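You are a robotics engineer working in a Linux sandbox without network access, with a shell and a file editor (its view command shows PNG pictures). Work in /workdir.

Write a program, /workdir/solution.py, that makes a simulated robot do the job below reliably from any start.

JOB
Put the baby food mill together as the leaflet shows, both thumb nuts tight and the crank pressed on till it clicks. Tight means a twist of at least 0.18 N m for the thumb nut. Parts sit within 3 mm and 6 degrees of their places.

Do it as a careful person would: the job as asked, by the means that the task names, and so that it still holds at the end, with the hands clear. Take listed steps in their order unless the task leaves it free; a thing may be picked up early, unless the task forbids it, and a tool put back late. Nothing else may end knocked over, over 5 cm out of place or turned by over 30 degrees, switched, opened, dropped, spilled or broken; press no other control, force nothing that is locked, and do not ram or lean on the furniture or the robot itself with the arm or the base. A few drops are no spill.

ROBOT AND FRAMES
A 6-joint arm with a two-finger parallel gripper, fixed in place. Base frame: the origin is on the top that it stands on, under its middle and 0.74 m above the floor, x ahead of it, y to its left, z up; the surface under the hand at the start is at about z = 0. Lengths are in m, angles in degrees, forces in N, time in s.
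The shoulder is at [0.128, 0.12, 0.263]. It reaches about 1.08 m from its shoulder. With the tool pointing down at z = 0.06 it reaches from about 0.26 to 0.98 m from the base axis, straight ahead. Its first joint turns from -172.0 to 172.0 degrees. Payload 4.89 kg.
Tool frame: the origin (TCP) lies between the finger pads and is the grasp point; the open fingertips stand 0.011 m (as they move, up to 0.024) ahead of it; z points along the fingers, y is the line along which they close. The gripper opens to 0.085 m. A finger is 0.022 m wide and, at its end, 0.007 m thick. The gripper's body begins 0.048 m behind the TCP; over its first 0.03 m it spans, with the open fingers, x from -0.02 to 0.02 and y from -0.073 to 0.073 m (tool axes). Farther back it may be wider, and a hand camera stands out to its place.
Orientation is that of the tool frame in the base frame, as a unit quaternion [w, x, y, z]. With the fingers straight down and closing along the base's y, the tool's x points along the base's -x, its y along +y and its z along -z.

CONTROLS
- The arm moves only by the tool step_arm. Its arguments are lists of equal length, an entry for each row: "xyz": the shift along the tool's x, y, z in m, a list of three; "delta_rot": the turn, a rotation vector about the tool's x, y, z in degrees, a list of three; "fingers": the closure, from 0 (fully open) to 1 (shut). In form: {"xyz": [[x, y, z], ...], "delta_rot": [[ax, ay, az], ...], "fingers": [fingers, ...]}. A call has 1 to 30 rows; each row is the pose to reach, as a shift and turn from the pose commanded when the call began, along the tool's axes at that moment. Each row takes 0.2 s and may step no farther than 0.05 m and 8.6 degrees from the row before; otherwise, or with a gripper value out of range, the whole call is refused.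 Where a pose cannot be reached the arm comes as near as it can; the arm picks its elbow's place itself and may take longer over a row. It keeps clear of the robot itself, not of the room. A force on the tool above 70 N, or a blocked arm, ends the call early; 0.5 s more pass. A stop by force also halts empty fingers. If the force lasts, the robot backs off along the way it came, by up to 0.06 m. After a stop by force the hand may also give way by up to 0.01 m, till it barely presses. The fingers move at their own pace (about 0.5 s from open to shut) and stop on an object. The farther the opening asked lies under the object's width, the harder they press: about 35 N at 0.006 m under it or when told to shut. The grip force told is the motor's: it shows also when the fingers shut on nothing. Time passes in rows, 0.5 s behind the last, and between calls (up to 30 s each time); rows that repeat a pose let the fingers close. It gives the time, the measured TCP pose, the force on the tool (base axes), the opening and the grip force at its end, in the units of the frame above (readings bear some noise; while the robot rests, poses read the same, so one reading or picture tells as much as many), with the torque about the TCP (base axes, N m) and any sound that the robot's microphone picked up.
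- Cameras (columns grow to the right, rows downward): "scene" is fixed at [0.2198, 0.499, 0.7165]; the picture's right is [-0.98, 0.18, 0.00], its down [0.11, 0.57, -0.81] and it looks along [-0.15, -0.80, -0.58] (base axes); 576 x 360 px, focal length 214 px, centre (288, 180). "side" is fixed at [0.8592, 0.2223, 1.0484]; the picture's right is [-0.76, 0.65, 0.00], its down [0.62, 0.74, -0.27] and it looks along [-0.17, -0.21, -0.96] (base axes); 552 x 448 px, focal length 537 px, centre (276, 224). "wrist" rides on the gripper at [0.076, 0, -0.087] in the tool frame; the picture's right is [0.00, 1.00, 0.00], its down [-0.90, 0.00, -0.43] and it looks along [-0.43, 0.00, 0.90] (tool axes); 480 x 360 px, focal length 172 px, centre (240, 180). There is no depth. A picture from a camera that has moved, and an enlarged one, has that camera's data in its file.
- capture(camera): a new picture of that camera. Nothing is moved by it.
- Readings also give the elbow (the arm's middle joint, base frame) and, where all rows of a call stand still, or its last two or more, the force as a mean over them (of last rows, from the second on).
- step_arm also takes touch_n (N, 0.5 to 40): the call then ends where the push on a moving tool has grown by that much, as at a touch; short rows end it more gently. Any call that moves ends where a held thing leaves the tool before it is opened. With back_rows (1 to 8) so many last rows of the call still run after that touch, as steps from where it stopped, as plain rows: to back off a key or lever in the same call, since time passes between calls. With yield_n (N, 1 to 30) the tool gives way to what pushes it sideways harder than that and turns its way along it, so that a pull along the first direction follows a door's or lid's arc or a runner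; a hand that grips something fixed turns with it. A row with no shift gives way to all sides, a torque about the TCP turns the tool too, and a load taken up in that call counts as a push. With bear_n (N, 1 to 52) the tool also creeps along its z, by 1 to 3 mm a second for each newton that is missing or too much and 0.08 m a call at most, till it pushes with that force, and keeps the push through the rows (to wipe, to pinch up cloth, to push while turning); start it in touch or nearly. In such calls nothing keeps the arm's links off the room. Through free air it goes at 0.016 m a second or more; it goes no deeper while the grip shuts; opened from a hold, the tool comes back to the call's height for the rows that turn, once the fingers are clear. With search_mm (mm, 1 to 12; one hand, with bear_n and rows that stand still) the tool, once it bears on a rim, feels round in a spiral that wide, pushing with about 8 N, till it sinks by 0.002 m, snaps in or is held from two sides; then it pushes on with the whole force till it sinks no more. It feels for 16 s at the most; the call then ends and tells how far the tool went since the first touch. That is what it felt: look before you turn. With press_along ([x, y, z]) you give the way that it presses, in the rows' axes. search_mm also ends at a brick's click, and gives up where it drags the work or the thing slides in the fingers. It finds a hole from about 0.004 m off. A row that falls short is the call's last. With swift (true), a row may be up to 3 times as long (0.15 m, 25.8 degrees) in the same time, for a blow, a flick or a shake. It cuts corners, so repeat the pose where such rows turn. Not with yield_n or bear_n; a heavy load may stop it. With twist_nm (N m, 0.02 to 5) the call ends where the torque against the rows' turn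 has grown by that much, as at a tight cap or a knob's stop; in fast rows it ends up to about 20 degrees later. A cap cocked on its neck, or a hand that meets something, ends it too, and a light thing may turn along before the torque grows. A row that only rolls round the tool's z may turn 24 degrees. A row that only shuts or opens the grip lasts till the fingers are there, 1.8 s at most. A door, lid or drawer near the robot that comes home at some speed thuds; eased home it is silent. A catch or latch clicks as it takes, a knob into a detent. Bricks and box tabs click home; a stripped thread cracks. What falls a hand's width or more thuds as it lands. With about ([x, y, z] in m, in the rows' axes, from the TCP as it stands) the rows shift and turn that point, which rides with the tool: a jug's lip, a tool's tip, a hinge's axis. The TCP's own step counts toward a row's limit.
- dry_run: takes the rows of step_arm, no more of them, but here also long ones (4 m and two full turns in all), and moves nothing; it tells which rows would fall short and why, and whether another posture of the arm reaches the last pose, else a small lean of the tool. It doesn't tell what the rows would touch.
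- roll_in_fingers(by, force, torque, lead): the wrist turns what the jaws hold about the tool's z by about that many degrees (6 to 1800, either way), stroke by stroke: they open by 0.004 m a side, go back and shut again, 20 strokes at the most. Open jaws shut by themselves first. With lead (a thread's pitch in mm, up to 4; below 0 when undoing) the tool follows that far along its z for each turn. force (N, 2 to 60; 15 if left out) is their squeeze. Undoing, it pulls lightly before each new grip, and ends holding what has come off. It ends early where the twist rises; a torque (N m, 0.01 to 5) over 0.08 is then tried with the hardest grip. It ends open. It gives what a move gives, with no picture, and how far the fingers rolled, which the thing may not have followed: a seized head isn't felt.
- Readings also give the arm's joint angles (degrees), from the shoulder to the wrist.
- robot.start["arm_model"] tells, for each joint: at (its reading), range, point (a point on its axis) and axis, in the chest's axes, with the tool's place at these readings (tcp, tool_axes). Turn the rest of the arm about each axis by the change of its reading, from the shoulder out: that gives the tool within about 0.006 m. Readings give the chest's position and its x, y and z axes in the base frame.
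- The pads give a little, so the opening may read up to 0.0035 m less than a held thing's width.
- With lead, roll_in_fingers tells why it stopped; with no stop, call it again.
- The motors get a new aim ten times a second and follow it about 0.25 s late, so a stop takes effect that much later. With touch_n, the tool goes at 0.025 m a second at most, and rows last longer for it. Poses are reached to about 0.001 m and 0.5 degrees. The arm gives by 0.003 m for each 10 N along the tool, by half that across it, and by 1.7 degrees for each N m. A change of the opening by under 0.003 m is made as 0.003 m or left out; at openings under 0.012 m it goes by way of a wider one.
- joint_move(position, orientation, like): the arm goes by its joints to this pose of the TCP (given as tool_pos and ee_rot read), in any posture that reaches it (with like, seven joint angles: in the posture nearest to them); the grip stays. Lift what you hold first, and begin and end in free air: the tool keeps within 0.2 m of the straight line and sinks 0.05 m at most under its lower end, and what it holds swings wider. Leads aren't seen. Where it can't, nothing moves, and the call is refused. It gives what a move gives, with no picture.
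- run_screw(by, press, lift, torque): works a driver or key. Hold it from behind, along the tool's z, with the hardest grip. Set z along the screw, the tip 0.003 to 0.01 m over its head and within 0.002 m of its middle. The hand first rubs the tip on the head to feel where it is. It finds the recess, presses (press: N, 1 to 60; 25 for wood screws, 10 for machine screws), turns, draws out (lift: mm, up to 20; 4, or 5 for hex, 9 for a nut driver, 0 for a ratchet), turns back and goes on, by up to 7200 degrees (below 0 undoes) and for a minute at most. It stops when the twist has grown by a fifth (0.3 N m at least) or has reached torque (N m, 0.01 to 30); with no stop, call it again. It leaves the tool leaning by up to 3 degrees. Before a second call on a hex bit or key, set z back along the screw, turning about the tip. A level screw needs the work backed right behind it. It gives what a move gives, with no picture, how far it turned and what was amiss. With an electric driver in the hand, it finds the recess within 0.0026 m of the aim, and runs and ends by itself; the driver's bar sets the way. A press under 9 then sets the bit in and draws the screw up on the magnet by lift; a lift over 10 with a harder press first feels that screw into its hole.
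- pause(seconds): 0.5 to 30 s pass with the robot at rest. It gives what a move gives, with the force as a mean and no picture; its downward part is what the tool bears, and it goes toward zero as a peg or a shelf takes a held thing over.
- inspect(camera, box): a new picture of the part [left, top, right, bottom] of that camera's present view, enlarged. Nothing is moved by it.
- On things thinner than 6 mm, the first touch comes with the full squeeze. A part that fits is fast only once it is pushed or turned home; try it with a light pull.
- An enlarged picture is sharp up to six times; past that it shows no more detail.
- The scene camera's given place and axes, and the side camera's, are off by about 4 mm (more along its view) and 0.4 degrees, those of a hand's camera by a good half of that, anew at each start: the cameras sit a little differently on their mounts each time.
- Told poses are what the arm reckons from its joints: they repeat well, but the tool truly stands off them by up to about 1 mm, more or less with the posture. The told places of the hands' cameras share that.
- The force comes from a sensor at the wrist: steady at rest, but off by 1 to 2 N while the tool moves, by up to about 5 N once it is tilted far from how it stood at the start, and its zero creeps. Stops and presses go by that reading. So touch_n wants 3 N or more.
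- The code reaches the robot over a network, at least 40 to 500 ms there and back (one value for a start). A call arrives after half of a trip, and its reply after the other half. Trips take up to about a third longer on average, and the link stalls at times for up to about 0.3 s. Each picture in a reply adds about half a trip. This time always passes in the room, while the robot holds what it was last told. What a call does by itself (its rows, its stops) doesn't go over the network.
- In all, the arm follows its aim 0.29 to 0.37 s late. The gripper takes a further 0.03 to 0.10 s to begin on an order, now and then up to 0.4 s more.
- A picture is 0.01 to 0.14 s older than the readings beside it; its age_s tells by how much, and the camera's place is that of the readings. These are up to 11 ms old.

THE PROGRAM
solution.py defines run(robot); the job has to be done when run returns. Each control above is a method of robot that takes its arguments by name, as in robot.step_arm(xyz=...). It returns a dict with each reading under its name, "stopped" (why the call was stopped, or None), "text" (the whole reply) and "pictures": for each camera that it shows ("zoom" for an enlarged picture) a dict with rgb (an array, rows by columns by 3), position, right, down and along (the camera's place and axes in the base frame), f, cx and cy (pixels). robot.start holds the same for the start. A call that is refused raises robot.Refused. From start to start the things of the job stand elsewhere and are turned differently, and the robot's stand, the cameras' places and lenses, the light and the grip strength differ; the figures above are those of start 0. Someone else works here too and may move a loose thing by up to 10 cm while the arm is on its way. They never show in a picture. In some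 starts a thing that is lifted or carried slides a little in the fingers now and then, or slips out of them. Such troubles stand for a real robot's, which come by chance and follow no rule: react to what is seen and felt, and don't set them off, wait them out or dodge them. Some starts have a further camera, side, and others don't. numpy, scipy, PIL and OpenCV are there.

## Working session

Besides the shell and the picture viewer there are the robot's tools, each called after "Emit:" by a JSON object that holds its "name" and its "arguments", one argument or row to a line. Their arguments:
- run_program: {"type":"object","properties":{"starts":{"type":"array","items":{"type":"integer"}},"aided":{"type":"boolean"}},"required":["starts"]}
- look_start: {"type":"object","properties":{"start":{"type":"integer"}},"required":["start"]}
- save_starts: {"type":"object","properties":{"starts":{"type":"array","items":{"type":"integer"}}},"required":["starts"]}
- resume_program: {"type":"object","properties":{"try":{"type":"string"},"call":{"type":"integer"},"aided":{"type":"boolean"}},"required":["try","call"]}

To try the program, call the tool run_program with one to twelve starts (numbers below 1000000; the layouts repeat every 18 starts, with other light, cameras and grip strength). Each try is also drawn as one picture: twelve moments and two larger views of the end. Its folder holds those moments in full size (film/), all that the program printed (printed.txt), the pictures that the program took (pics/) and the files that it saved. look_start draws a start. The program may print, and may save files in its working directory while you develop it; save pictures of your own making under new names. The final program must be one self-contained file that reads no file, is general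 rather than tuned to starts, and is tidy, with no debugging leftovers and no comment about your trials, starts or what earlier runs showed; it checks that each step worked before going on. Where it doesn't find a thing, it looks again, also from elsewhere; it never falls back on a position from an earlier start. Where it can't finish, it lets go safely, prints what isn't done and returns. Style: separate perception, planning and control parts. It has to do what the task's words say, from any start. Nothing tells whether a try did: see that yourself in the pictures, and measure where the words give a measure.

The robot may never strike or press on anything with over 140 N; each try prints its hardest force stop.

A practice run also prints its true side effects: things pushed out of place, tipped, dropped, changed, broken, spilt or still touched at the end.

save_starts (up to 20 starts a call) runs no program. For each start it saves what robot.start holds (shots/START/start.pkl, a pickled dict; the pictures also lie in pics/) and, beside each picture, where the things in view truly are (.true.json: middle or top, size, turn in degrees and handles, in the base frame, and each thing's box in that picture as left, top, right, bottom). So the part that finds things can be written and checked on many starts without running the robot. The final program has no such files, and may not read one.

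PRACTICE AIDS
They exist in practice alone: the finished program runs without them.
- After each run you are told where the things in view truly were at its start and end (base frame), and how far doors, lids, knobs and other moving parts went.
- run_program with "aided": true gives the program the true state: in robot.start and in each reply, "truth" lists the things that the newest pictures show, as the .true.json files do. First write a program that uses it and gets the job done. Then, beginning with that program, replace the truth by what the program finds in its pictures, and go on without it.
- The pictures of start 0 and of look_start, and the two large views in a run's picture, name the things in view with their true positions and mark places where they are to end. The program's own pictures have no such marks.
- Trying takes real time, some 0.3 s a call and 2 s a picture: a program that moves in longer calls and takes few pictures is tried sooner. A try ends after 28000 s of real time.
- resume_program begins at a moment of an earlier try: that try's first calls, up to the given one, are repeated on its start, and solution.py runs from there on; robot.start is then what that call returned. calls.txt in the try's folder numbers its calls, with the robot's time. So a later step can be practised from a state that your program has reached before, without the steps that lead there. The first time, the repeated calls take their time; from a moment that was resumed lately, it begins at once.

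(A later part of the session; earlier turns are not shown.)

```bash
cd /workdir/dev && awk -F'[][ ]' '$2>=383 && $2<=500' /workdir/runs/039_start410/log.txt | grep -v "fit#\|identify" | cut -c1-220; cat src/37_rummage.py
```

```text
[385 767s] transfer thumb nut t180>t180 pick (642.1 -357.5 27.9 | yaw 179.9 tilt 140.0) roll -28 str 0.889 -> (718.8 -309.0 27.9 | yaw -135.0 tilt 140.0) roll -64 final False (4.2s cpu)
[385 767s] path top 0.50 n 29 slack 0.040 (0.0s cpu)
[389 780s] feel left 0.2 F [-0.2  1.3  0.1]  (0.0s cpu)
[391 782s] grip 28.0 -> 27.5 F [-0.6  2.5  2.1] (0.0s cpu)
[392 784s] path top 0.06 n 11 slack 0.022 (0.0s cpu)
[394 787s] fit_held True (1.2 0.1 18.5 | yaw 114.8 tilt 40.1) (0.2s cpu)
[396 792s] feel left 1.4 F [-1.2  2.4  0.8] stopped in row 13: the force on the tool changed by as much  (0.0s cpu)
[399 796s] transfer thumb nut t180>t90 pick (722.6 -315.0 27.0 | yaw 13.7 tilt 140.0) roll 146 str 0.936 -> (693.1 -327.4 26.3 | yaw 30.0 tilt 130.0) roll 99 final False (4.3s cpu)
[399 796s] path top 0.07 n 40 slack 0.030 (0.1s cpu)
[404 814s] feel left 0.1 F [ 0.2  1.6 -0.7]  (0.0s cpu)
[406 816s] grip 28.0 -> 27.2 F [ 0.1  1.4 -0.2] (0.0s cpu)
[407 818s] MISHAP in path no clear way for the arm
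[407 818s] PRINT first thumb nut tight: no clear way for the arm
[409 825s] fit_held True (-1.8 0.0 16.2 | yaw -87.1 tilt 40.2) (0.3s cpu)
[409 825s] path top 0.51 n 32 slack 0.040 (0.0s cpu)
[411 832s] path top 0.51 n 30 slack 0.035 (0.0s cpu)
[413 836s] fit_held True (-1.9 0.0 16.4 | yaw -87.0 tilt 40.4) (0.3s cpu)
[415 842s] feel left 2.6 F [-1.4  2.1  0. ] stopped in row 13: the force on the tool changed by as much  (0.0s cpu)
[419 848s] path top 0.50 n 26 slack 0.040 (0.0s cpu)
[423 851s] transfer thumb nut t90>t90 pick (714.0 -320.3 32.9 | yaw 134.3 tilt 165.0) roll 8 str 0.832 -> (712.8 -321.8 33.1 | yaw 120.0 tilt 165.0) roll 21 final False (3.9s cpu)
[423 851s] path top 0.50 n 28 slack 0.039 (0.0s cpu)
[427 865s] feel left -0.2 F [ 0.   0.8 -0.7]  (0.0s cpu)
[429 866s] grip 16.0 -> 16.0 F [ 0.4  0.4 -0.5] (0.0s cpu)
[430 868s] path top 0.07 n 8 slack 0.024 (0.0s cpu)
[432 871s] fit_held True (0.6 7.9 18.9 | yaw -179.4 tilt 89.1) (0.2s cpu)
[434 876s] feel left 3.4 F [ 0.8 -0.1 -0.2] stopped in row 13: the force on the tool changed by as much  (0.0s cpu)
[437 879s] transfer thumb nut t90>t0 pick (693.4 -327.7 26.3 | yaw 30.4 tilt 130.0) roll 99 str 0.647 -> (718.8 -309.0 27.9 | yaw 45.0 tilt 140.0) roll 116 final False (3.7s cpu)
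[437 879s] path top 0.12 n 22 slack 0.006 (0.4s cpu)
[441 893s] feel left -0.1 F [ 1.4 -2.3 -1.9]  (0.0s cpu)
[443 895s] grip 28.0 -> 26.9 F [ 1.4 -2.6 -1.7] (0.0s cpu)
[444 897s] MISHAP in path no clear way for the arm
[444 897s] PRINT first thumb nut tight: no clear way for the arm
[446 904s] fit_held True (9.0 -0.0 29.6 | yaw 90.1 tilt 140.1) (0.3s cpu)
[446 904s] path top 0.51 n 24 slack 0.035 (0.0s cpu)
[448 910s] path top 0.51 n 30 slack 0.035 (0.0s cpu)
[450 916s] fit_held True (8.7 -0.0 30.0 | yaw 90.0 tilt 140.4) (0.2s cpu)
[452 921s] feel left 3.1 F [-0.6  2.   0.1] stopped in row 13: the force on the tool changed by as much  (0.0s cpu)
[456 927s] path top 0.50 n 28 slack 0.040 (0.0s cpu)
[459 933s] transfer thumb nut t0>t0 pick (716.8 -322.2 29.5 | yaw 136.8 tilt 160.0) roll 6 str 0.865 -> (719.6 55.8 166.4 | yaw 152.0 tilt 159.9) roll 18 final True (1.0s cpu)
[459 933s] path top 0.50 n 28 slack 0.040 (0.0s cpu)
[463 943s] feel left 0.2 F [ 0.3  0.3 -1.1]  (0.0s cpu)
[465 945s] grip 28.0 -> 27.2 F [0.  0.4 0.9] (0.0s cpu)
[466 947s] path top 0.20 n 28 slack 0.023 (0.1s cpu)
[468 951s] fit_held True (-2.3 -0.2 31.5 | yaw 166.2 tilt 159.3) (0.3s cpu)
[470 951s] fit_held True (-2.5 -0.2 31.6 | yaw 166.8 tilt 159.0) (0.4s cpu)
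[472 954s] fit_held True (-2.5 -0.2 31.6 | yaw 166.7 tilt 159.1) (0.3s cpu)
[474 954s] fit_held True (-2.6 -0.1 31.7 | yaw 166.9 tilt 159.0) (0.4s cpu)
[476 959s] settle err [-0.14 -0.08] (0.0s cpu)
[477 962s] feel left 3.8 F [ 1.3 -0.5  8.1]  (0.0s cpu)
[478 962s] fit_held True (-2.6 -0.1 31.6 | yaw 166.3 tilt 158.6) (0.3s cpu)
[478 962s] lower thumb nut True (82.7 -0.4 138.3 | yaw 15.7 tilt 0.7) (0.4s cpu)
[482 966s] MISHAP in inspect the thumb nut is not at its seat
[482 966s] PRINT first thumb nut tight: the thumb nut is not at its seat
[482 966s] path top 0.53 n 22 slack 0.040 (0.0s cpu)
[485 970s] transfer thumb nut t0>t0 pick (712.0 59.8 167.4 | yaw 166.4 tilt 179.8) roll 7 str 0.685 -> (711.8 60.0 164.1 | yaw 151.8 tilt 179.9) roll 22 final True (1.8s cpu)
[485 970s] path top 0.53 n 22 slack 0.040 (0.0s cpu)
[489 981s] feel left -0.4 F [-0.2 -0.2 -0.3]  (0.0s cpu)
[491 982s] grip 28.0 -> 28.1 F [-0.3 -1.4  0. ] (0.0s cpu)
[492 984s] path top 0.20 n 8 slack 0.025 (0.0s cpu)
[494 986s] fit_held True (-1.7 -0.1 29.3 | yaw -87.3 tilt 178.5) (0.3s cpu)
[496 986s] fit_held True (-1.8 -0.0 29.4 | yaw -86.8 tilt 178.4) (0.4s cpu)
[498 990s] fit_held True (-1.5 -0.1 29.1 | yaw -85.9 tilt 178.6) (0.3s cpu)
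[500 990s] fit_held True (-1.5 -0.1 29.2 | yaw -85.1 tilt 178.6) (0.4s cpu)

# =====================================================================================
# Perception: finding a part that has fallen, however it lies
# =====================================================================================


class Evidence:
    """The odds for each colour in a view: 1 where it shows, less if known things account for it, below 0 elsewhere."""

    def __init__(self, view, things, distance):
        self.view = view
        depths = np.full((3, *view.size[::-1]), 9, np.float32)
        for thing in things:
            points, colours = thing.kind.skin
            seen = apply(inverse(view.pose) @ thing.pose, points)
            keep = view.holds(view.pixels(seen)) & (seen[:, 2] > NEAR)
            columns, rows = np.round(view.pixels(seen[keep])).astype(int).T
            np.minimum.at(depths, (colours[keep], rows, columns), seen[keep, 2])
        splat = np.ones((2 * int(0.0015 * view.f / distance) + 3,) * 2)
        depths = np.dstack([cv2.erode(depth, splat) for depth in depths])
        depth = depths.min(2)
        expected = cv2.dilate(np.uint8(depths < np.minimum(depth + 0.006, 9)[:, :, None]), splat)
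        shares = view.colours[:, :, :3]
        lit = ramp(view.brightness, 20, 40)[:, :, None]
        free = view.paint(view.hand, view.tool)[:, :, None] < 0
        odds = shares * (1 - 0.9 * expected) - 0.3 * (1 - shares) * lit
        self.odds = np.pad(odds * free, ((1, 1), (1, 1), (0, 0)))
        self.depth = np.pad(depth, 1)

    def spots(self, colours, count, chance):
        """Places on the known things or on the table, drawn from those behind the unexplained colours."""
        rows, columns = np.nonzero(self.odds[:, :, np.unique(colours)].max(2) > 0.5)
        drawn = chance.integers(0, max(len(rows), 1), count * (len(rows) > 0))
        rows, columns = rows[drawn], columns[drawn]
        eye = self.view.pose[:3, 3]
        rays = np.c_[(np.c_[columns, rows] - 1 - self.view.centre) / self.view.f, np.ones(len(rows))]
        rays = rays @ self.view.pose[:3, :3].T
        return eye + rays * np.minimum(self.depth[rows, columns], eye[2] / np.maximum(-rays[:, 2], 0.1))[:, None]

    def weigh(self, points, normals, colours):
        """For each row of surface points, the mean odds at them, as far as they face the camera and aren't hidden."""
        to_camera = inverse(self.view.pose).astype(np.float32)
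        seen = points @ to_camera[:3, :3].T + to_camera[:3, 3]
        facing = np.maximum(-((normals @ to_camera[:3, :3].T) * unit(seen)).sum(2), 0)
        columns, rows = np.moveaxis(np.clip(self.view.pixels(seen) + 1.5, 0, self.view.size + 1).astype(int), 2, 0)
        shown = seen[:, :, 2] < self.depth[rows, columns] + 0.006
        return (self.odds[rows, columns, colours] * facing * shown).mean(1)


class Rummage:
    """Weighs poses of a part by the colours in several views. The part lies on the table or on the known things."""

    CELL = 0.003

    def __init__(self, kind, views, things, centre):
        self.kind, self.centre = kind, centre
        self.chance = np.random.default_rng(0)
        self.evidence = [Evidence(view, things, norm(view.pose[:3, 3] - centre)) for view in views]
        points, triangles = kind.mesh.scatter(kind.size / 40)
        chosen = self.chance.permutation(len(points))[:300]
        self.points = np.float32(points[chosen] - kind.middle)
        self.normals = np.float32(kind.mesh.normals[kind.mesh.owners[triangles[chosen]]])
        self.colours = kind.mesh.colours[triangles[chosen]]
        relief = np.zeros((400, 400), np.float32)
        for thing in things:
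            points = apply(thing.pose, thing.kind.skin[0])
            np.maximum.at(relief, self.cells(points), points[:, 2])
        self.relief = cv2.erode(relief, np.ones((3, 3)))

    def cells(self, points):
        return tuple(np.clip((points[..., i] - self.centre[i]) / self.CELL + 200, 0, 399).astype(int) for i in (0, 1))

    def weigh(self, turns, places, propped):
        """The scores and the middles of poses.

        A place is x, y and the lift off the table or, where the part is propped, off whatever lies beneath it.
        """
        matrices = np.float32(turns.as_matrix()).transpose(0, 2, 1)
        middles = np.float32(places * [1, 1, 0])
        points = self.points @ matrices + middles[:, None]
        middles[:, 2] = (self.relief[self.cells(points)] * propped[:, None] - points[:, :, 2]).max(1) + places[:, 2]
        points[:, :, 2] += middles[:, 2:]
        odds = [evidence.weigh(points, self.normals @ matrices, self.colours) for evidence in self.evidence]
        return 4 * np.mean(odds, axis=0) - 3 * np.abs(places[:, 2]), middles

    def score(self, pose):
        """About the share of a part at this pose that shows as unexplained colour."""
        points, normals = apply(pose, self.points + self.kind.middle)[None], (self.normals @ pose[:3, :3].T)[None]
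        return 4 * float(np.mean([evidence.weigh(points, normals, self.colours) for evidence in self.evidence]))

    def draw(self, radius, count):
        """Random turns and places of the part near unexplained colours within a radius of the centre."""
        chance, rests = self.chance, self.kind.rests
        spots = np.concatenate([evidence.spots(self.colours, 4000, chance) for evidence in self.evidence])
        spots = np.concatenate([spots[norm((spots - self.centre)[:, :2]) < radius], [self.centre]])
        tilts = chance.normal(0, 1, (count, 3)) * [1, 1, 0] * chance.choice([0, 0.3, 1.2, 1.2], (count, 1))
        turns = (Rotation.from_rotvec(chance.uniform(0, 2 * np.pi, (count, 1)) * Z) * Rotation.from_rotvec(tilts)
                 * Rotation.from_matrix([rest[:3, :3] for rest in rests])[chance.integers(0, len(rests), count)])
        places = spots[chance.integers(0, len(spots), count)] - turns.apply(self.points.mean(0))
        return turns, (places + chance.normal(0, self.kind.size / 12, (count, 3))) * [1, 1, 0]

    def guesses(self, radius, count, apart=0.0, climbers=160, tries=16):
        """Unlike poses within a radius of the centre, likeliest first, found by climbing from random ones."""
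        chance, size = self.chance, self.kind.size
        turns, places = self.draw(radius, 100 * climbers)
        propped = chance.random(len(places)) < 0.7
        scores, middles = self.weigh(turns, places, propped)
        order = np.argsort(-scores)
        sorts = np.round(np.c_[turns.apply(Z) * 1.5, middles / (0.03 + size / 2)])[order]
        best = order[np.sort(np.unique(sorts, axis=0, return_index=True)[1])[:climbers]]
        for stride in np.geomspace(0.4, 0.03, 20):
            origin = np.repeat(best, tries)
            moves = chance.normal(0, stride, (len(origin), 6)) * (chance.random((len(origin), 6)) < 0.5)
            moves[::tries] = 0
            turns, propped = turns[origin] * Rotation.from_rotvec(moves[:, 3:]), propped[origin]
            places = places[origin] + moves[:, :3] * [size / 4, size / 4, 0.01]
            scores, middles = self.weigh(turns, places, propped)
            best = scores.reshape(-1, tries).argmax(1) + tries * np.arange(len(best))
        poses = []
        for i in best[np.argsort(-scores[best])]:
            pose = shift(*middles[i]) @ turn(turns[i].as_rotvec(degrees=True)) @ shift(*-self.kind.middle)
            taken = any(self.kind.alike(pose, other) or norm(apply(other, self.kind.middle) - middles[i]) < apart
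                        for other in poses)
            if len(poses) < count and scores[i] > 0 and not taken:
                poses.append(pose)
        return poses


@dataclass
class Trial:
    """A fitted pose with the share of its edges that are found, and the share of it that shows by colour."""

    pose: np.ndarray
    support: float
    score: float

    @property
    def merit(self):
        return self.support + self.score / 2 - tilt_of(self.pose) / 2000


def pin_down(kind, views, things, hunch):
    """The pose of a part that close views show near a hunch, or None.

    Guesses by colour are fitted to the edges. While no fit is clear, promising ones of unlike lean are shaken and
    fitted again.
    """
    def attempt(guess):
        pose, fit = fit_resting(views, kind, guess, 0.004, freely=True)
        if fit.points > 50 * len(views) and apply(pose, kind.cloud)[:, 2].min() > -0.003:
            trials.append(Trial(kind.plainest(pose), fit.support, rummage.score(pose)))

    rummage, trials = Rummage(kind, views, things, apply(hunch, kind.middle)), []
    chance, middle = np.random.default_rng(0), shift(*kind.middle)
    guesses = [hunch] + rummage.guesses(kind.size / 2 + 0.03, 30)
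    variants = [(kind.on_its_head(guess), placed(np.eye(4), apply(guess, kind.middle) - kind.middle))
                for guess in guesses[:4]]
    for guess in itertools.chain(guesses, *variants):
        attempt(guess)
    for hop in range(120 if trials else 0):
        if hop >= 20 and max(trials, key=lambda trial: trial.merit).support > 0.8:
            break
        ranked = sorted(trials, key=lambda trial: -trial.support * trial.score)
        leanings = np.round([1.5 * trial.pose[:3, 2] for trial in ranked])
        promising = [ranked[i] for i in np.sort(np.unique(leanings, axis=0, return_index=True)[1])[:4]]
        shake = nudge(chance.normal(0, [0.002, 0.002, 0.006, 7, 7, chance.choice([10, 50])]))
        attempt(promising[hop % len(promising)].pose @ middle @ shake @ inverse(middle))
    sound = [trial for trial in trials if trial.support > 0.5 and trial.merit > 0.79]
    return max(sound, key=lambda trial: trial.merit).pose if sound else None
```

```bash
cd /workdir/dev && awk -F'[][ ]' '$2>=346 && $2<=397' /workdir/runs/039_start406/log.txt | grep -v "fit#\|path top" | cut -c1-200; ls /workdir/runs/039_start406/film
```

```text
[346 640s] feel left -0.0 F [0.1 0.6 0.1]  (0.0s cpu)
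[347 640s] identify thumb nut like 0.71 shown 1.00 ok (0.1s cpu)
[348 642s] grip 28.0 -> 27.1 F [-0.1  0.5  0. ] (0.0s cpu)
[350 644s] INJECTED at [0.7052, -0.0976, 0.187]
[350 648s]   >> step_arm {} [0.7052, -0.0976, 0.187] gap 0.0485 F [-0.5, 0.6, -0.3] M [-0.11, -0.08, 0.0] heard: thud
[350 648s] PRINT first thumb nut tight: the part slipped out of the fingers
[350 648s] lose thumb nut (0.0s cpu)
[351 650s]   >> step_arm {} [0.7051, -0.0977, 0.2469] gap 0.0 F [-0.2, 0.9, -0.3] M [-0.15, -0.04, -0.01] heard: thud, thud
[357 665s] guesses thumb nut rum_357.pkl [ 650. -332.  112.] t129 0.95 [ 654. -291.   50.] t111 0.79 [ 495. -230.  209.] t153 0.57 (5.9s cpu)
[364 690s] guesses thumb nut rum_364.pkl [ 652. -335.  119.] t137 0.81 [ 651. -336.  123.] t176 0.81 [ 650. -336.  124.] t153 0.80 (5.8s cpu)
[364 690s] trace thumb nut NOT FOUND mid [705. -98. 167.] (705.4 -97.5 159.0 | yaw 68.4 tilt 0.4) TRUE [] (13.8s cpu)
[371 723s] guesses thumb nut rum_371.pkl [ 658. -294.   58.] t114 0.45 [ 652. -330.  111.] t142 0.45 [ 653. -332.  110.] t173 0.46 (6.0s cpu)
[371 723s] trace thumb nut NOT FOUND mid [705. -98. 167.] (705.4 -97.5 159.0 | yaw 68.4 tilt 0.4) TRUE [] (13.6s cpu)
[378 756s] guesses thumb nut rum_378.pkl [ 488. -229.  206.] t110 0.43 [ 492. -234.  206.] t119 0.42 [ 487. -232.  205.] t69 0.39 (6.2s cpu)
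[378 756s] trace thumb nut NOT FOUND mid [705. -98. 167.] (705.4 -97.5 159.0 | yaw 68.4 tilt 0.4) TRUE [] (14.4s cpu)
[386 790s] guesses thumb nut rum_386.pkl [ 553. -311.  203.] t120 0.72 [ 650. -332.  113.] t121 0.63 [ 654. -292.   51.] t117 0.55 (13.2s cpu)
[392 820s] guesses thumb nut rum_392.pkl [ 556. -312.  207.] t109 0.61 [ 555. -310.  212.] t158 0.58 [ 554. -312.  207.] t62 0.56 (6.2s cpu)
[392 820s] trace thumb nut FOUND mid [ 554. -313.  206.] (547.9 -318.4 204.3 | yaw 132.2 tilt 75.0) TRUE [] (13.9s cpu)
[395 840s] identify thumb nut like 0.93 shown 1.00 ok (0.1s cpu)
[395 840s] transfer thumb nut t75>t0 pick (567.6 -300.6 219.9 | yaw -137.8 tilt 125.0) roll -55 str 0.724 -> (735.2 -38.7 166.3 | yaw 126.9 tilt 160.1) roll 41 final True (0.8s cpu)
[397 845s] identify thumb nut like 0.00 shown 0.00 REJECTED (0.1s cpu)
[397 845s] lose thumb nut (0.0s cpu)
[397 845s] PRINT first thumb nut tight: the thumb nut is not where it was
00_0s.png
01_48s.png
02_105s.png
03_179s.png
04_290s.png
05_465s.png
06_723s.png
07_971s.png
08_1232s.png
09_1441s.png
10_1828s.png
11_2220s.png
```

```bash
cd /workdir; wc -l dev/src/*.py; cat dev/src/37_rummage.py
```

```text
   210 dev/src/10_geometry.py
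   303 dev/src/20_parts.py
   200 dev/src/30_fit.py
   158 dev/src/35_find.py
   169 dev/src/37_rummage.py
   197 dev/src/40_eyes.py
   267 dev/src/50_plan.py
   113 dev/src/60_arm.py
   427 dev/src/70_job.py
  2044 total

# =====================================================================================
# Perception: finding a part that has fallen, however it lies
# =====================================================================================


class Evidence:
    """The odds for each colour in a view: 1 where it shows, less if known things account for it, below 0 elsewhere."""

    def __init__(self, view, things, distance):
        self.view = view
        depths = np.full((3, *view.size[::-1]), 9, np.float32)
        for thing in things:
            points, colours = thing.kind.skin
            seen = apply(inverse(view.pose) @ thing.pose, points)
            keep = view.holds(view.pixels(seen)) & (seen[:, 2] > NEAR)
            columns, rows = np.round(view.pixels(seen[keep])).astype(int).T
            np.minimum.at(depths, (colours[keep], rows, columns), seen[keep, 2])
        splat = np.ones((2 * int(0.0015 * view.f / distance) + 3,) * 2)
        depths = np.dstack([cv2.erode(depth, splat) for depth in depths])
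        depth = depths.min(2)
        expected = cv2.dilate(np.uint8(depths < np.minimum(depth + 0.006, 9)[:, :, None]), splat)
        shares = view.colours[:, :, :3]
        lit = ramp(view.brightness, 20, 40)[:, :, None]
        free = view.paint(view.hand, view.tool)[:, :, None] < 0
        odds = shares * (1 - 0.9 * expected) - 0.3 * (1 - shares) * lit
        self.odds = np.pad(odds * free, ((1, 1), (1, 1), (0, 0)))
        self.depth = np.pad(depth, 1)

    def spots(self, colours, count, chance):
        """Places on the known things or on the table, drawn from those behind the unexplained colours."""
        rows, columns = np.nonzero(self.odds[:, :, np.unique(colours)].max(2) > 0.5)
        drawn = chance.integers(0, max(len(rows), 1), count * (len(rows) > 0))
        rows, columns = rows[drawn], columns[drawn]
        eye = self.view.pose[:3, 3]
        rays = np.c_[(np.c_[columns, rows] - 1 - self.view.centre) / self.view.f, np.ones(len(rows))]
        rays = rays @ self.view.pose[:3, :3].T
        return eye + rays * np.minimum(self.depth[rows, columns], eye[2] / np.maximum(-rays[:, 2], 0.1))[:, None]

    def weigh(self, points, normals, colours):
        """For each row of surface points, the mean odds at them, as far as they face the camera and aren't hidden."""
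        to_camera = inverse(self.view.pose).astype(np.float32)
        seen = points @ to_camera[:3, :3].T + to_camera[:3, 3]
        facing = np.maximum(-((normals @ to_camera[:3, :3].T) * unit(seen)).sum(2), 0)
        columns, rows = np.moveaxis(np.clip(self.view.pixels(seen) + 1.5, 0, self.view.size + 1).astype(int), 2, 0)
        shown = seen[:, :, 2] < self.depth[rows, columns] + 0.006
        return (self.odds[rows, columns, colours] * facing * shown).mean(1)


class Rummage:
    """Weighs poses of a part by the colours in several views. The part lies on the table or on the known things."""

    CELL = 0.003

    def __init__(self, kind, views, things, centre):
        self.kind, self.centre = kind, centre
        self.chance = np.random.default_rng(0)
        self.evidence = [Evidence(view, things, norm(view.pose[:3, 3] - centre)) for view in views]
        points, triangles = kind.mesh.scatter(kind.size / 40)
        chosen = self.chance.permutation(len(points))[:300]
        self.points = np.float32(points[chosen] - kind.middle)
        self.normals = np.float32(kind.mesh.normals[kind.mesh.owners[triangles[chosen]]])
        self.colours = kind.mesh.colours[triangles[chosen]]
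        relief = np.zeros((400, 400), np.float32)
        for thing in things:
            points = apply(thing.pose, thing.kind.skin[0])
            np.maximum.at(relief, self.cells(points), points[:, 2])
        self.relief = cv2.erode(relief, np.ones((3, 3)))

    def cells(self, points):
        return tuple(np.clip((points[..., i] - self.centre[i]) / self.CELL + 200, 0, 399).astype(int) for i in (0, 1))

    def weigh(self, turns, places, propped):
        """The scores and the middles of poses.

        A place is x, y and the lift off the table or, where the part is propped, off whatever lies beneath it.
        """
        matrices = np.float32(turns.as_matrix()).transpose(0, 2, 1)
        middles = np.float32(places * [1, 1, 0])
        points = self.points @ matrices + middles[:, None]
        middles[:, 2] = (self.relief[self.cells(points)] * propped[:, None] - points[:, :, 2]).max(1) + places[:, 2]
        points[:, :, 2] += middles[:, 2:]
        odds = [evidence.weigh(points, self.normals @ matrices, self.colours) for evidence in self.evidence]
        return 4 * np.mean(odds, axis=0) - 3 * np.abs(places[:, 2]), middles

    def score(self, pose):
        """About the share of a part at this pose that shows as unexplained colour."""
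        points, normals = apply(pose, self.points + self.kind.middle)[None], (self.normals @ pose[:3, :3].T)[None]
        return 4 * float(np.mean([evidence.weigh(points, normals, self.colours) for evidence in self.evidence]))

    def draw(self, radius, count):
        """Random turns and places of the part near unexplained colours within a radius of the centre."""
        chance, rests = self.chance, self.kind.rests
        spots = np.concatenate([evidence.spots(self.colours, 4000, chance) for evidence in self.evidence])
        spots = np.concatenate([spots[norm((spots - self.centre)[:, :2]) < radius], [self.centre]])
        tilts = chance.normal(0, 1, (count, 3)) * [1, 1, 0] * chance.choice([0, 0.3, 1.2, 1.2], (count, 1))
        turns = (Rotation.from_rotvec(chance.uniform(0, 2 * np.pi, (count, 1)) * Z) * Rotation.from_rotvec(tilts)
                 * Rotation.from_matrix([rest[:3, :3] for rest in rests])[chance.integers(0, len(rests), count)])
        places = spots[chance.integers(0, len(spots), count)] - turns.apply(self.points.mean(0))
        return turns, (places + chance.normal(0, self.kind.size / 12, (count, 3))) * [1, 1, 0]

    def guesses(self, radius, count, apart=0.0, climbers=160, tries=16):
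        """Unlike poses within a radius of the centre, likeliest first, found by climbing from random ones."""
        chance, size = self.chance, self.kind.size
        turns, places = self.draw(radius, 100 * climbers)
        propped = chance.random(len(places)) < 0.7
        scores, middles = self.weigh(turns, places, propped)
        order = np.argsort(-scores)
        sorts = np.round(np.c_[turns.apply(Z) * 1.5, middles / (0.03 + size / 2)])[order]
        best = order[np.sort(np.unique(sorts, axis=0, return_index=True)[1])[:climbers]]
        for stride in np.geomspace(0.4, 0.03, 20):
            origin = np.repeat(best, tries)
            moves = chance.normal(0, stride, (len(origin), 6)) * (chance.random((len(origin), 6)) < 0.5)
            moves[::tries] = 0
            turns, propped = turns[origin] * Rotation.from_rotvec(moves[:, 3:]), propped[origin]
            places = places[origin] + moves[:, :3] * [size / 4, size / 4, 0.01]
            scores, middles = self.weigh(turns, places, propped)
            best = scores.reshape(-1, tries).argmax(1) + tries * np.arange(len(best))
        poses = []
        for i in best[np.argsort(-scores[best])]:
            pose = shift(*middles[i]) @ turn(turns[i].as_rotvec(degrees=True)) @ shift(*-self.kind.middle)
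            taken = any(self.kind.alike(pose, other) or norm(apply(other, self.kind.middle) - middles[i]) < apart
                        for other in poses)
            if len(poses) < count and scores[i] > 0 and not taken:
                poses.append(pose)
        return poses


@dataclass
class Trial:
    """A fitted pose with the share of its edges that are found, and the share of it that shows by colour."""

    pose: np.ndarray
    support: float
    score: float

    @property
    def merit(self):
        return self.support + self.score / 2 - tilt_of(self.pose) / 2000


def pin_down(kind, views, things, hunch):
    """The pose of a part that close views show near a hunch, or None.

    Guesses by colour are fitted to the edges. While no fit is clear, promising ones of unlike lean are shaken and
    fitted again.
    """
    def attempt(guess):
        pose, fit = fit_resting(views, kind, guess, 0.004, freely=True)
        if fit.points > 50 * len(views) and apply(pose, kind.cloud)[:, 2].min() > -0.003:
            trials.append(Trial(kind.plainest(pose), fit.support, rummage.score(pose)))

    rummage, trials = Rummage(kind, views, things, apply(hunch, kind.middle)), []
    chance, middle = np.random.default_rng(0), shift(*kind.middle)
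    guesses = [hunch] + rummage.guesses(kind.size / 2 + 0.03, 30)
    variants = [(kind.on_its_head(guess), placed(np.eye(4), apply(guess, kind.middle) - kind.middle))
                for guess in guesses[:4]]
    for guess in itertools.chain(guesses, *variants):
        attempt(guess)
    for hop in range(120 if trials else 0):
        if hop >= 20 and max(trials, key=lambda trial: trial.merit).support > 0.8:
            break
        ranked = sorted(trials, key=lambda trial: -trial.support * trial.score)
        leanings = np.round([1.5 * trial.pose[:3, 2] for trial in ranked])
        promising = [ranked[i] for i in np.sort(np.unique(leanings, axis=0, return_index=True)[1])[:4]]
        shake = nudge(chance.normal(0, [0.002, 0.002, 0.006, 7, 7, chance.choice([10, 50])]))
        attempt(promising[hop % len(promising)].pose @ middle @ shake @ inverse(middle))
    sound = [trial for trial in trials if trial.support > 0.5 and trial.merit > 0.79]
    return max(sound, key=lambda trial: trial.merit).pose if sound else None
```

```bash
cd /workdir; cat dev/src/70_job.py
```

```text
# =====================================================================================
# The job: keeping track of the things, handling them, and the leaflet's steps
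# =====================================================================================

LOOSE_PARTS = (HOPPER, DISC, BAR, CRANK, PADDLE, SLEEVE, NUT, NUT)
ATTEMPTS = 12
SEARCHES = 2
ABOVE_MILL = 0.29
TIGHT = 0.25
PITCH = 1.0
ASIDES = ((0, 0), (-0.7, -0.4), (0.8, 0), (0, 0.9), (0, -1), (-1.5, 0.4), (1.5, -0.9), (1.3, 1.2), (-1.5, -1.3))
PRESSES = (12, 20, 28, 36, 44, 52)


class Scout:
    """Takes the hand about among the things, and looks for those whose places are not known."""

    def __init__(self, arm, eyes, linkage):
        self.arm, self.eyes, self.linkage = arm, eyes, linkage
        self.searches = collections.Counter()

    def planner(self, *but):
        things = [thing for thing in self.eyes.things if thing not in but]
        return Planner(self.linkage, things, self.eyes.places, self.eyes.unseen)

    def travel(self, goal):
        """Go to a pose, high enough to pass over any thing whose place is not known."""
        gap = max(self.arm.gap, FULL_GAP * (1 - self.arm.closure))
        lowest = max([thing.kind.mesh.vertices[:, 2].max() + 0.11 for thing in self.eyes.lost], default=0.0)
        self.arm.follow(self.planner().path(self.arm.aim, goal, gap, self.eyes.held, lowest))

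    def visit(self, stations):
        """Go to each of the stations at which there is room, with the fingers out of the picture if they are empty."""
        for station in stations:
            if self.planner().slack(station, FULL_GAP, self.eyes.held) > 0:
                if not self.eyes.held:
                    self.arm.set_gap(FULL_GAP)
                self.travel(station)
                yield station

    def search(self, stations, wanted):
        """Look from one station after another until the wanted things are found at rest; gives the views."""
        views = []
        for _ in self.visit(itertools.takewhile(lambda _: set(wanted) & set(self.eyes.lost), stations)):
            views.append(self.eyes.look())
            self.eyes.take_stock(views[-1])
        return views

    def round(self, point, distance):
        """Stations on three sides of a point."""
        return [self.linkage.vantage(point, distance, yaw, tilt=-8) for yaw in (110, 0, -110)]

    def overlooks(self):
        """Stations high over the table. The wrist looks about first; then the base swings the shoulder backward."""
        bearing = self.linkage.posture(self.arm.aim).bearing
        return [self.linkage.tool_at(bearing + swing, 0.56, 0.57, turn(X, lean) @ turn(Y, 18) @ DOWN)
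                for swing in (0, 20, 40, -15, -30, -45) for lean in (0, -30, 30)]

    def sweep(self, bearing):
        """Stations low enough to make out the small parts."""
        return [turn(Z, bearing + offset) @ shift(reach, 0, 0.38) @ DOWN
                for reach, offsets in ((0.76, (-20, -40, 5, 30)), (0.88, (-10, -30, 15))) for offset in offsets]

    def survey(self, mill):
        """Calibrate the camera, then find the tall things from high up and the small ones from lower down."""
        leaflet, parts = Thing(LEAFLET, np.eye(4)), [Thing(kind, np.eye(4)) for kind in LOOSE_PARTS]
        self.eyes.things, self.eyes.lost = [], [leaflet, mill]
        self.arm.follow([at_height(self.arm.aim, 0.5)])
        stations = self.overlooks()
        if not any(self.eyes.calibrate() for _ in self.visit(stations[:9])):
            raise Mishap("the camera does not make out the fingers")
        self.search(stations, [leaflet, mill])
        if self.eyes.lost:
            raise Mishap(f"the {self.eyes.lost[0].kind.name} is not to be seen")
        self.eyes.lost += parts
        self.search(self.sweep(heading(mill.middle)), parts)
        if mill in self.eyes.things:
            self.eyes.calibrate(mill, [self.eyes.look(mill.cloud) for _ in self.visit(self.round(mill.middle, 0.33))])
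        for thing in self.eyes.lost:
            thing.pose = shift(*np.mean(self.eyes.places, axis=0))

    def examine(self, thing, hunch):
        """Look closely, from three sides, for a lost part round the pose that it may have."""
        place = apply(hunch, thing.kind.middle)
        views = [self.eyes.look([place], thing.kind.size / 2 + 0.035) for _ in self.visit(self.round(place, 0.3))]
        if views:
            self.eyes.trace(thing, views, hunch)

    def find(self, thing):
        """Look for a lost thing round where it was last, then all over the table."""
        place, views = thing.middle * [1, 1, 0], []
        wider = [self.linkage.vantage(apply(turn(Z, offset), place), 0.48) for offset in (-22, 22)]
        wider += [self.linkage.vantage(place * 0.7, 0.55, yaw) for yaw in (60, -60)]
        everywhere = self.sweep(heading(np.mean(self.eyes.places, axis=0)) + 12)
        for stations, radius in ((self.round(place, 0.42), 0.25), (wider, 0.4), (everywhere, 0.58)):
            views += self.search(self.overlooks() if thing.kind is LEAFLET else stations, [thing])
            if not thing.kind.grasps:
                continue
            if thing in self.eyes.things:
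                self.eyes.lose(thing)
                self.examine(thing, thing.pose)
                if thing in self.eyes.lost:
                    self.eyes.regain(thing)
            elif views:
                for hunch in Rummage(thing.kind, views, self.eyes.things, place).guesses(radius, 3, apart=0.05):
                    if thing in self.eyes.lost and norm(self.eyes.places - hunch[:3, 3] * [1, 1, 0]).min() < 0.28:
                        self.examine(thing, hunch)
            if thing in self.eyes.things:
                break

    def find_lost(self):
        """Look for each lost thing, large ones first, unless that has been done in vain too often."""
        sought = set()
        while set(self.eyes.lost) - sought:
            things = [thing for thing in largest_first(self.eyes.lost) if thing not in sought]
            sought.update(things)
            for thing in things:
                if self.searches[thing] < SEARCHES and not (self.eyes.held and thing.kind.grasps):
                    self.find(thing)
                    self.searches[thing] += thing in self.eyes.lost

    def check_table(self):
        """Find the lost things; then look over the whole table for any that have moved, and find those too."""
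        self.find_lost()
        middle = np.mean([thing.middle for thing in self.eyes.things], axis=0)
        for _ in self.visit([self.linkage.vantage(middle, 0.55, tilt=12)]):
            self.eyes.take_stock(self.eyes.look())
        self.find_lost()


class Handler:
    """Takes parts up and sets them down."""

    def __init__(self, arm, eyes, scout):
        self.arm, self.eyes, self.scout = arm, eyes, scout
        self.grasp = None
        self.failures = collections.Counter()

    @property
    def width(self):
        return self.grasp.width

    def pick(self, thing, grasp):
        self.grasp = grasp
        self.arm.set_gap(grasp.width + SPARE_GAP)
        self.scout.travel(thing.pose @ grasp.tool @ shift(z=-BACK_OFF))
        self.eyes.expect(thing, 0.005)
        self.arm.follow([thing.pose @ grasp.tool @ shift(z=-0.035)])
        if self.arm.feel(thing.pose @ grasp.tool, 5) > 0.003:
            self.give_up(thing, f"the fingers met something on their way to the {thing.kind.name}")
        self.eyes.expect(thing, 0.002)
        if not self.arm.grip(grasp.width):
            self.arm.open(grasp.width + SPARE_GAP)
            self.give_up(thing, f"the fingers missed the {thing.kind.name}")
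        self.eyes.take(thing)
        self.arm.follow([shift(z=LIFT) @ self.arm.aim], 0.015)

    def give_up(self, thing, why):
        """The grasp has failed, so the part is to be seen anew and taken otherwise."""
        self.failures[self.grasp] += 1
        self.eyes.lose(thing)
        raise Mishap(why)

    def release(self):
        self.arm.open(self.width + SPARE_GAP)
        self.eyes.let_go()
        self.back_off()

    def back_off(self):
        self.arm.follow([self.scout.linkage.within_reach(self.arm.aim @ shift(z=-BACK_OFF))], 0.02)

    def put_down(self, rest):
        thing = self.eyes.held
        self.scout.travel(shift(z=LIFT) @ rest @ inverse(thing.pose))
        self.eyes.fit_held([self.eyes.look_at_held()])
        self.arm.follow([shift(z=rise) @ rest @ inverse(thing.pose) for rise in (LIFT, 0.012)])
        self.arm.feel(shift(z=-0.003) @ rest @ inverse(thing.pose), 4, (0.003, 0.007))
        self.release()
        thing.pose = rest
        if thing.kind.rests_in(rest):
            return self.eyes.expect(thing, 0.006)
        self.eyes.lose(thing)
        self.scout.examine(thing, rest)
        if thing in self.eyes.lost:
            raise Mishap(f"the {thing.kind.name} can't be made out where it was set down")

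    def fetch(self, part, goals, rise):
        """Take a part in a grasp that suits one of the goals, by way of the table if need be; gives that goal."""
        for _ in range(MOST_RESTS + 4):
            move = self.scout.planner(part).transfer(part, goals, rise, self.failures)
            if move is None:
                self.make_room(part, goals, rise)
                continue
            part.pose = move.start
            self.pick(part, move.grasp)
            if move.final:
                return move.goal
            self.put_down(move.goal)
        raise Mishap(f"the {part.kind.name} would not be turned")

    def make_room(self, part, goals, rise):
        """Move a part's nearest loose neighbour toward a free spot; if that is no help, it has to be seen anew."""
        neighbours = self.eyes.neighbours(part)
        helps = self.scout.planner(part, *neighbours).transfer(part, goals, rise, self.failures)
        for thing in neighbours if helps else ():
            planner = self.scout.planner(thing)
            for rests in itertools.islice(planner.rests(thing), 2):
                move = planner.transfer(thing, rests, LIFT, self.failures)
                if move:
                    thing.pose = move.start
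                    self.pick(thing, move.grasp)
                    return self.put_down(move.goal)
        self.eyes.lose(part)
        raise Mishap(f"there is no way to take the {part.kind.name}")

    def clear_hand(self):
        """Leave the hand empty and in free air; a part that it still holds is lifted clear, then set down."""
        if self.eyes.held and self.arm.hold is not None:
            self.failures[self.grasp] += 1
            above = at_height(self.arm.aim, max(self.arm.aim[2, 3], ABOVE_MILL))
            self.arm.follow([self.scout.linkage.within_reach(above)], 0.01)
            self.eyes.fit_held([self.eyes.look_at_held()])
            self.scout.check_table()
            self.put_down(self.scout.planner().parking(self.eyes.held, self.arm.tool, self.width))
        elif self.eyes.held:
            self.eyes.lose(self.eyes.let_go())
        if self.arm.tool[2, 3] < 0.2:
            self.back_off()

    def withdraw(self):
        """Take the hand up, clear of everything; what it still holds is first lowered onto what lies beneath."""
        if self.arm.hold is not None:
            self.arm.feel(shift(z=-self.arm.aim[2, 3]) @ self.arm.aim, 4)
            self.release()
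        self.arm.follow([self.scout.linkage.within_reach(at_height(self.arm.aim, 0.42))])


class Job:
    def __init__(self, robot):
        self.arm = Arm(robot)
        self.eyes = Eyes(robot, self.arm)
        self.scout = Scout(self.arm, self.eyes, Linkage(robot.start))
        self.handler = Handler(self.arm, self.eyes, self.scout)
        self.mill = Thing(POT, np.eye(4))
        self.seated = {POT: np.eye(4)}

    def seats(self, step):
        """The poses in the mill's frame, one for each yaw, that will do for a step's part."""
        x, y, z = np.array(step.seat) * MM
        dx, dy, _ = self.seated[step.guide][:3, 3]
        return [shift(x + dx, y + dy, z) @ turn(Z, yaw) for yaw in step.yaws]

    def misfit(self, step, seat, pose):
        return step.misfit(self.mill.pose @ seat, pose)

    def over(self, seat, rise):
        """The tool's pose that holds the part a rise above a seat."""
        return shift(z=rise) @ self.mill.pose @ seat @ inverse(self.eyes.held.pose)

    def peek(self):
        """Views of the mill with the held part moved out of the way, to one side and then to the other."""
        start, views = self.arm.aim, []
        for side in (-0.03, 0.03):
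            self.arm.follow([shift(z=0.01) @ start, shift(z=0.01) @ start @ shift(y=side)], 0.015)
            views.append(self.eyes.look(self.mill.cloud))
        self.arm.follow([shift(z=0.01) @ start, start], 0.015)
        return views

    def keep_up(self, step, seat, rise):
        """Lift the held part straight up while any of it is short of a rise, so that it can't hook on the mill."""
        for _ in range(4):
            self.eyes.fit_held([self.eyes.look_at_held()])
            cloud = self.eyes.held.cloud
            short = (apply(self.over(seat, rise), cloud) - apply(self.arm.tool, cloud))[:, 2].max()
            if short < 0.0035:
                return
            self.arm.follow([shift(z=short + 0.002) @ self.arm.aim], 0.008)
        raise Mishap(f"the {step.kind.name} won't come clear of the mill")

    def sight(self, step, seat, rise):
        """Make out the held part, a rise above its seat, and the mill in the same pictures."""
        self.keep_up(step, seat, rise)
        peeks = self.peek() if step.blind else []
        views = [self.eyes.look(self.mill.cloud), self.eyes.look_at_held()]
        if len(step.holes) > 1:
            holes = apply(self.arm.tool @ self.eyes.held.pose, np.array(step.holes) * MM)
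            views += [self.eyes.look([hole, hole - 0.03 * Z], 0.02) for hole in holes]
        if not self.eyes.fit_held(views):
            raise Mishap(f"the {step.kind.name} can't be made out in the fingers")
        self.eyes.fit_mill(views + peeks, self.mill, seat[:3, 3])
        if self.scout.planner().slack(self.over(seat, 0), self.handler.width + SPARE_GAP) < -0.003:
            raise Mishap(f"the {step.kind.name} sits awry in the fingers")

    def lower(self, step, seat):
        """Lower the part past one edge after another and down to its seat; tells whether it got there."""
        top = self.arm.aim
        start = self.over(seat, 0)[2, 3]
        for rise in [edge - 0.008 for edge in step.edges if edge > 0.012] + [-0.003]:
            edges = [edge - rise - 0.001 for edge in (*step.edges, 0.002)]
            self.arm.feel(at_height(top, start + rise), 12, edges)
            if not self.eyes.fit_held([self.eyes.look_at_held()]):
                return False
            due = shift(z=max(rise, 0)) @ self.mill.pose @ seat
            if step.misfit(due, self.arm.tool @ self.eyes.held.pose, lag=0.002 if rise > 0 else 0.001) > 1:
                return False
        return True

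    def insert(self, step, seat):
        """Bring the held part down to its seat; where it catches, lift it and come down a little to one side."""
        hover = step.edges[0] + 0.007
        self.scout.travel(self.over(seat, step.clear))
        self.sight(step, seat, step.clear)
        self.arm.follow([self.over(seat, step.clear), self.over(seat, hover)], 0.02)
        for x, y in ASIDES:
            self.sight(step, seat, hover)
            holes = apply(self.eyes.held.pose, np.array(step.holes) * MM)
            aside = apply(turn(Z, heading(self.arm.tool[:3, 0])), [x * MM, y * MM, 0])
            self.arm.settle(shift(*aside) @ self.over(seat, hover - 0.003), holes)
            if self.lower(step, seat):
                return
            print(f"the {step.kind.name} caught on its way down")
        raise Mishap(f"the {step.kind.name} won't go down")

    def inspect(self, step, part, seat):
        """Make sure, with the hand off it, that the part is at its seat."""
        part.pose = self.mill.pose @ seat
        views = [self.eyes.look(self.mill.cloud), self.eyes.look(part.cloud)]
        self.eyes.fit_mill(views, self.mill, seat[:3, 3])
        self.eyes.fit_seated(views, part, self.mill.pose @ seat)
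        if self.misfit(step, seat, part.pose) > 1:
            raise Mishap(f"the {step.kind.name} is not at its seat")

    def tighten(self, step, nut, seat):
        """Screw a thumb nut down from straight above until it is tight."""
        self.arm.set_gap(0.028 + SPARE_GAP)
        tool = self.scout.planner(nut).upright_tool(nut.pose, 0.0065, 0.028, ANY_YAW)
        self.scout.travel(shift(z=0.016) @ tool)
        self.inspect(step, nut, seat)
        tool = placed(tool, nut.pose[:3, 3] + (0.0065 + fingertip(0.028)) * Z)
        self.arm.settle(shift(z=0.012) @ tool, [[0, 0, 0.02]])
        if self.arm.feel(tool, 5) > 0.003:
            raise Mishap("the fingers met something on their way to the thumb nut")
        tight = self.arm.screw(PITCH, TIGHT)
        self.handler.back_off()
        self.inspect(step, nut, shift(z=-step.travel) @ seat)
        if not tight:
            raise Mishap("the thumb nut did not come tight")

    def press_on(self, step, crank, seat):
        """Press on the crank's hub with the shut fingertips until it clicks."""
        self.arm.set_gap(0.0)
        tool = self.scout.planner(crank).upright_tool(crank.pose, 0.020, 0.0, (0, 180))
        self.scout.travel(shift(z=0.012) @ tool)
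        self.arm.settle(shift(z=0.005) @ tool, [[0, 0, 0.02]])
        self.arm.feel(shift(z=-0.003) @ tool, 4, (0.003,))
        self.arm.press(PRESSES)
        self.arm.set_gap(0.04)
        self.handler.back_off()
        self.inspect(step, crank, shift(z=-step.travel) @ seat)
        if not self.arm.clicked():
            raise Mishap("the crank did not click")

    def join(self, step, part, seat):
        """From now on the part is seen, and kept clear of, as a piece of the mill."""
        seen = inverse(self.mill.pose) @ part.pose
        pose = shift(z=-step.travel) @ between(seat, placed(seat, [*seen[:2, 3], seat[2, 3]]), step.play)
        if len(step.holes) == 1:
            pose = placed(turn(Z, heading(seen[:3, 0])), pose[:3, 3])
        self.eyes.things.remove(part)
        self.seated[step.kind] = pose
        self.mill.kind = Kind("mill", self.mill.kind.mesh.joined(step.kind.mesh, pose), 180)

    def look_at_seat(self, step):
        """A part that was lost over its seat may have fallen onto it."""
        seat = self.mill.pose @ self.seats(step)[0]
        for part in list(self.eyes.lost):
            over_seat = norm((part.middle - seat[:3, 3])[:2]) < 0.06
            if part.kind is step.kind and over_seat and not self.scout.searches[part]:
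                self.scout.examine(part, seat)

    def attempt(self, step):
        self.look_at_seat(step)
        self.scout.check_table()
        parts = [thing for thing in self.eyes.things if thing.kind is step.kind]
        if not parts or self.mill in self.eyes.lost:
            raise Mishap(f"the {(self.mill if parts else step).kind.name} is not to be seen")
        part = min(parts, key=lambda part: norm(part.middle - self.mill.middle))
        seat = min(self.seats(step), key=lambda seat: self.misfit(step, seat, part.pose))
        if self.misfit(step, seat, part.pose) > 1:
            goal = self.handler.fetch(part, [self.mill.pose @ seat for seat in self.seats(step)], step.clear)
            seat = inverse(self.mill.pose) @ goal
            self.arm.heard = ""
            self.insert(step, seat)
            self.handler.release()
            self.inspect(step, part, seat)
        if step.kind is NUT:
            self.tighten(step, part, seat)
        if step.kind is CRANK:
            self.press_on(step, part, seat)
        self.join(step, part, seat)

    def do(self, step):
        """Try a step until it is done, each time with an empty hand; tells whether it is."""
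        self.scout.searches.clear()
        return persist(step.name, ATTEMPTS, self.handler.clear_hand, lambda: self.attempt(step))


def persist(name, attempts, *actions):
    """Do the actions in turn, and begin again whatever goes wrong; tells whether they went through."""
    for _ in range(attempts):
        try:
            for action in actions:
                action()
            return True
        except Exception as trouble:
            print(f"{name}: {trouble}")
    return False


def run(robot):
    job, left = Job(robot), STEPS
    if persist("looking round", 3, lambda: job.scout.survey(job.mill)):
        left = list(itertools.dropwhile(job.do, STEPS))
    persist("emptying the hand", 3, job.handler.clear_hand)
    persist("clearing away", 3, job.handler.withdraw)
    print("Not done: " + ", ".join(step.name for step in left) if left else "The mill is put together.")
```

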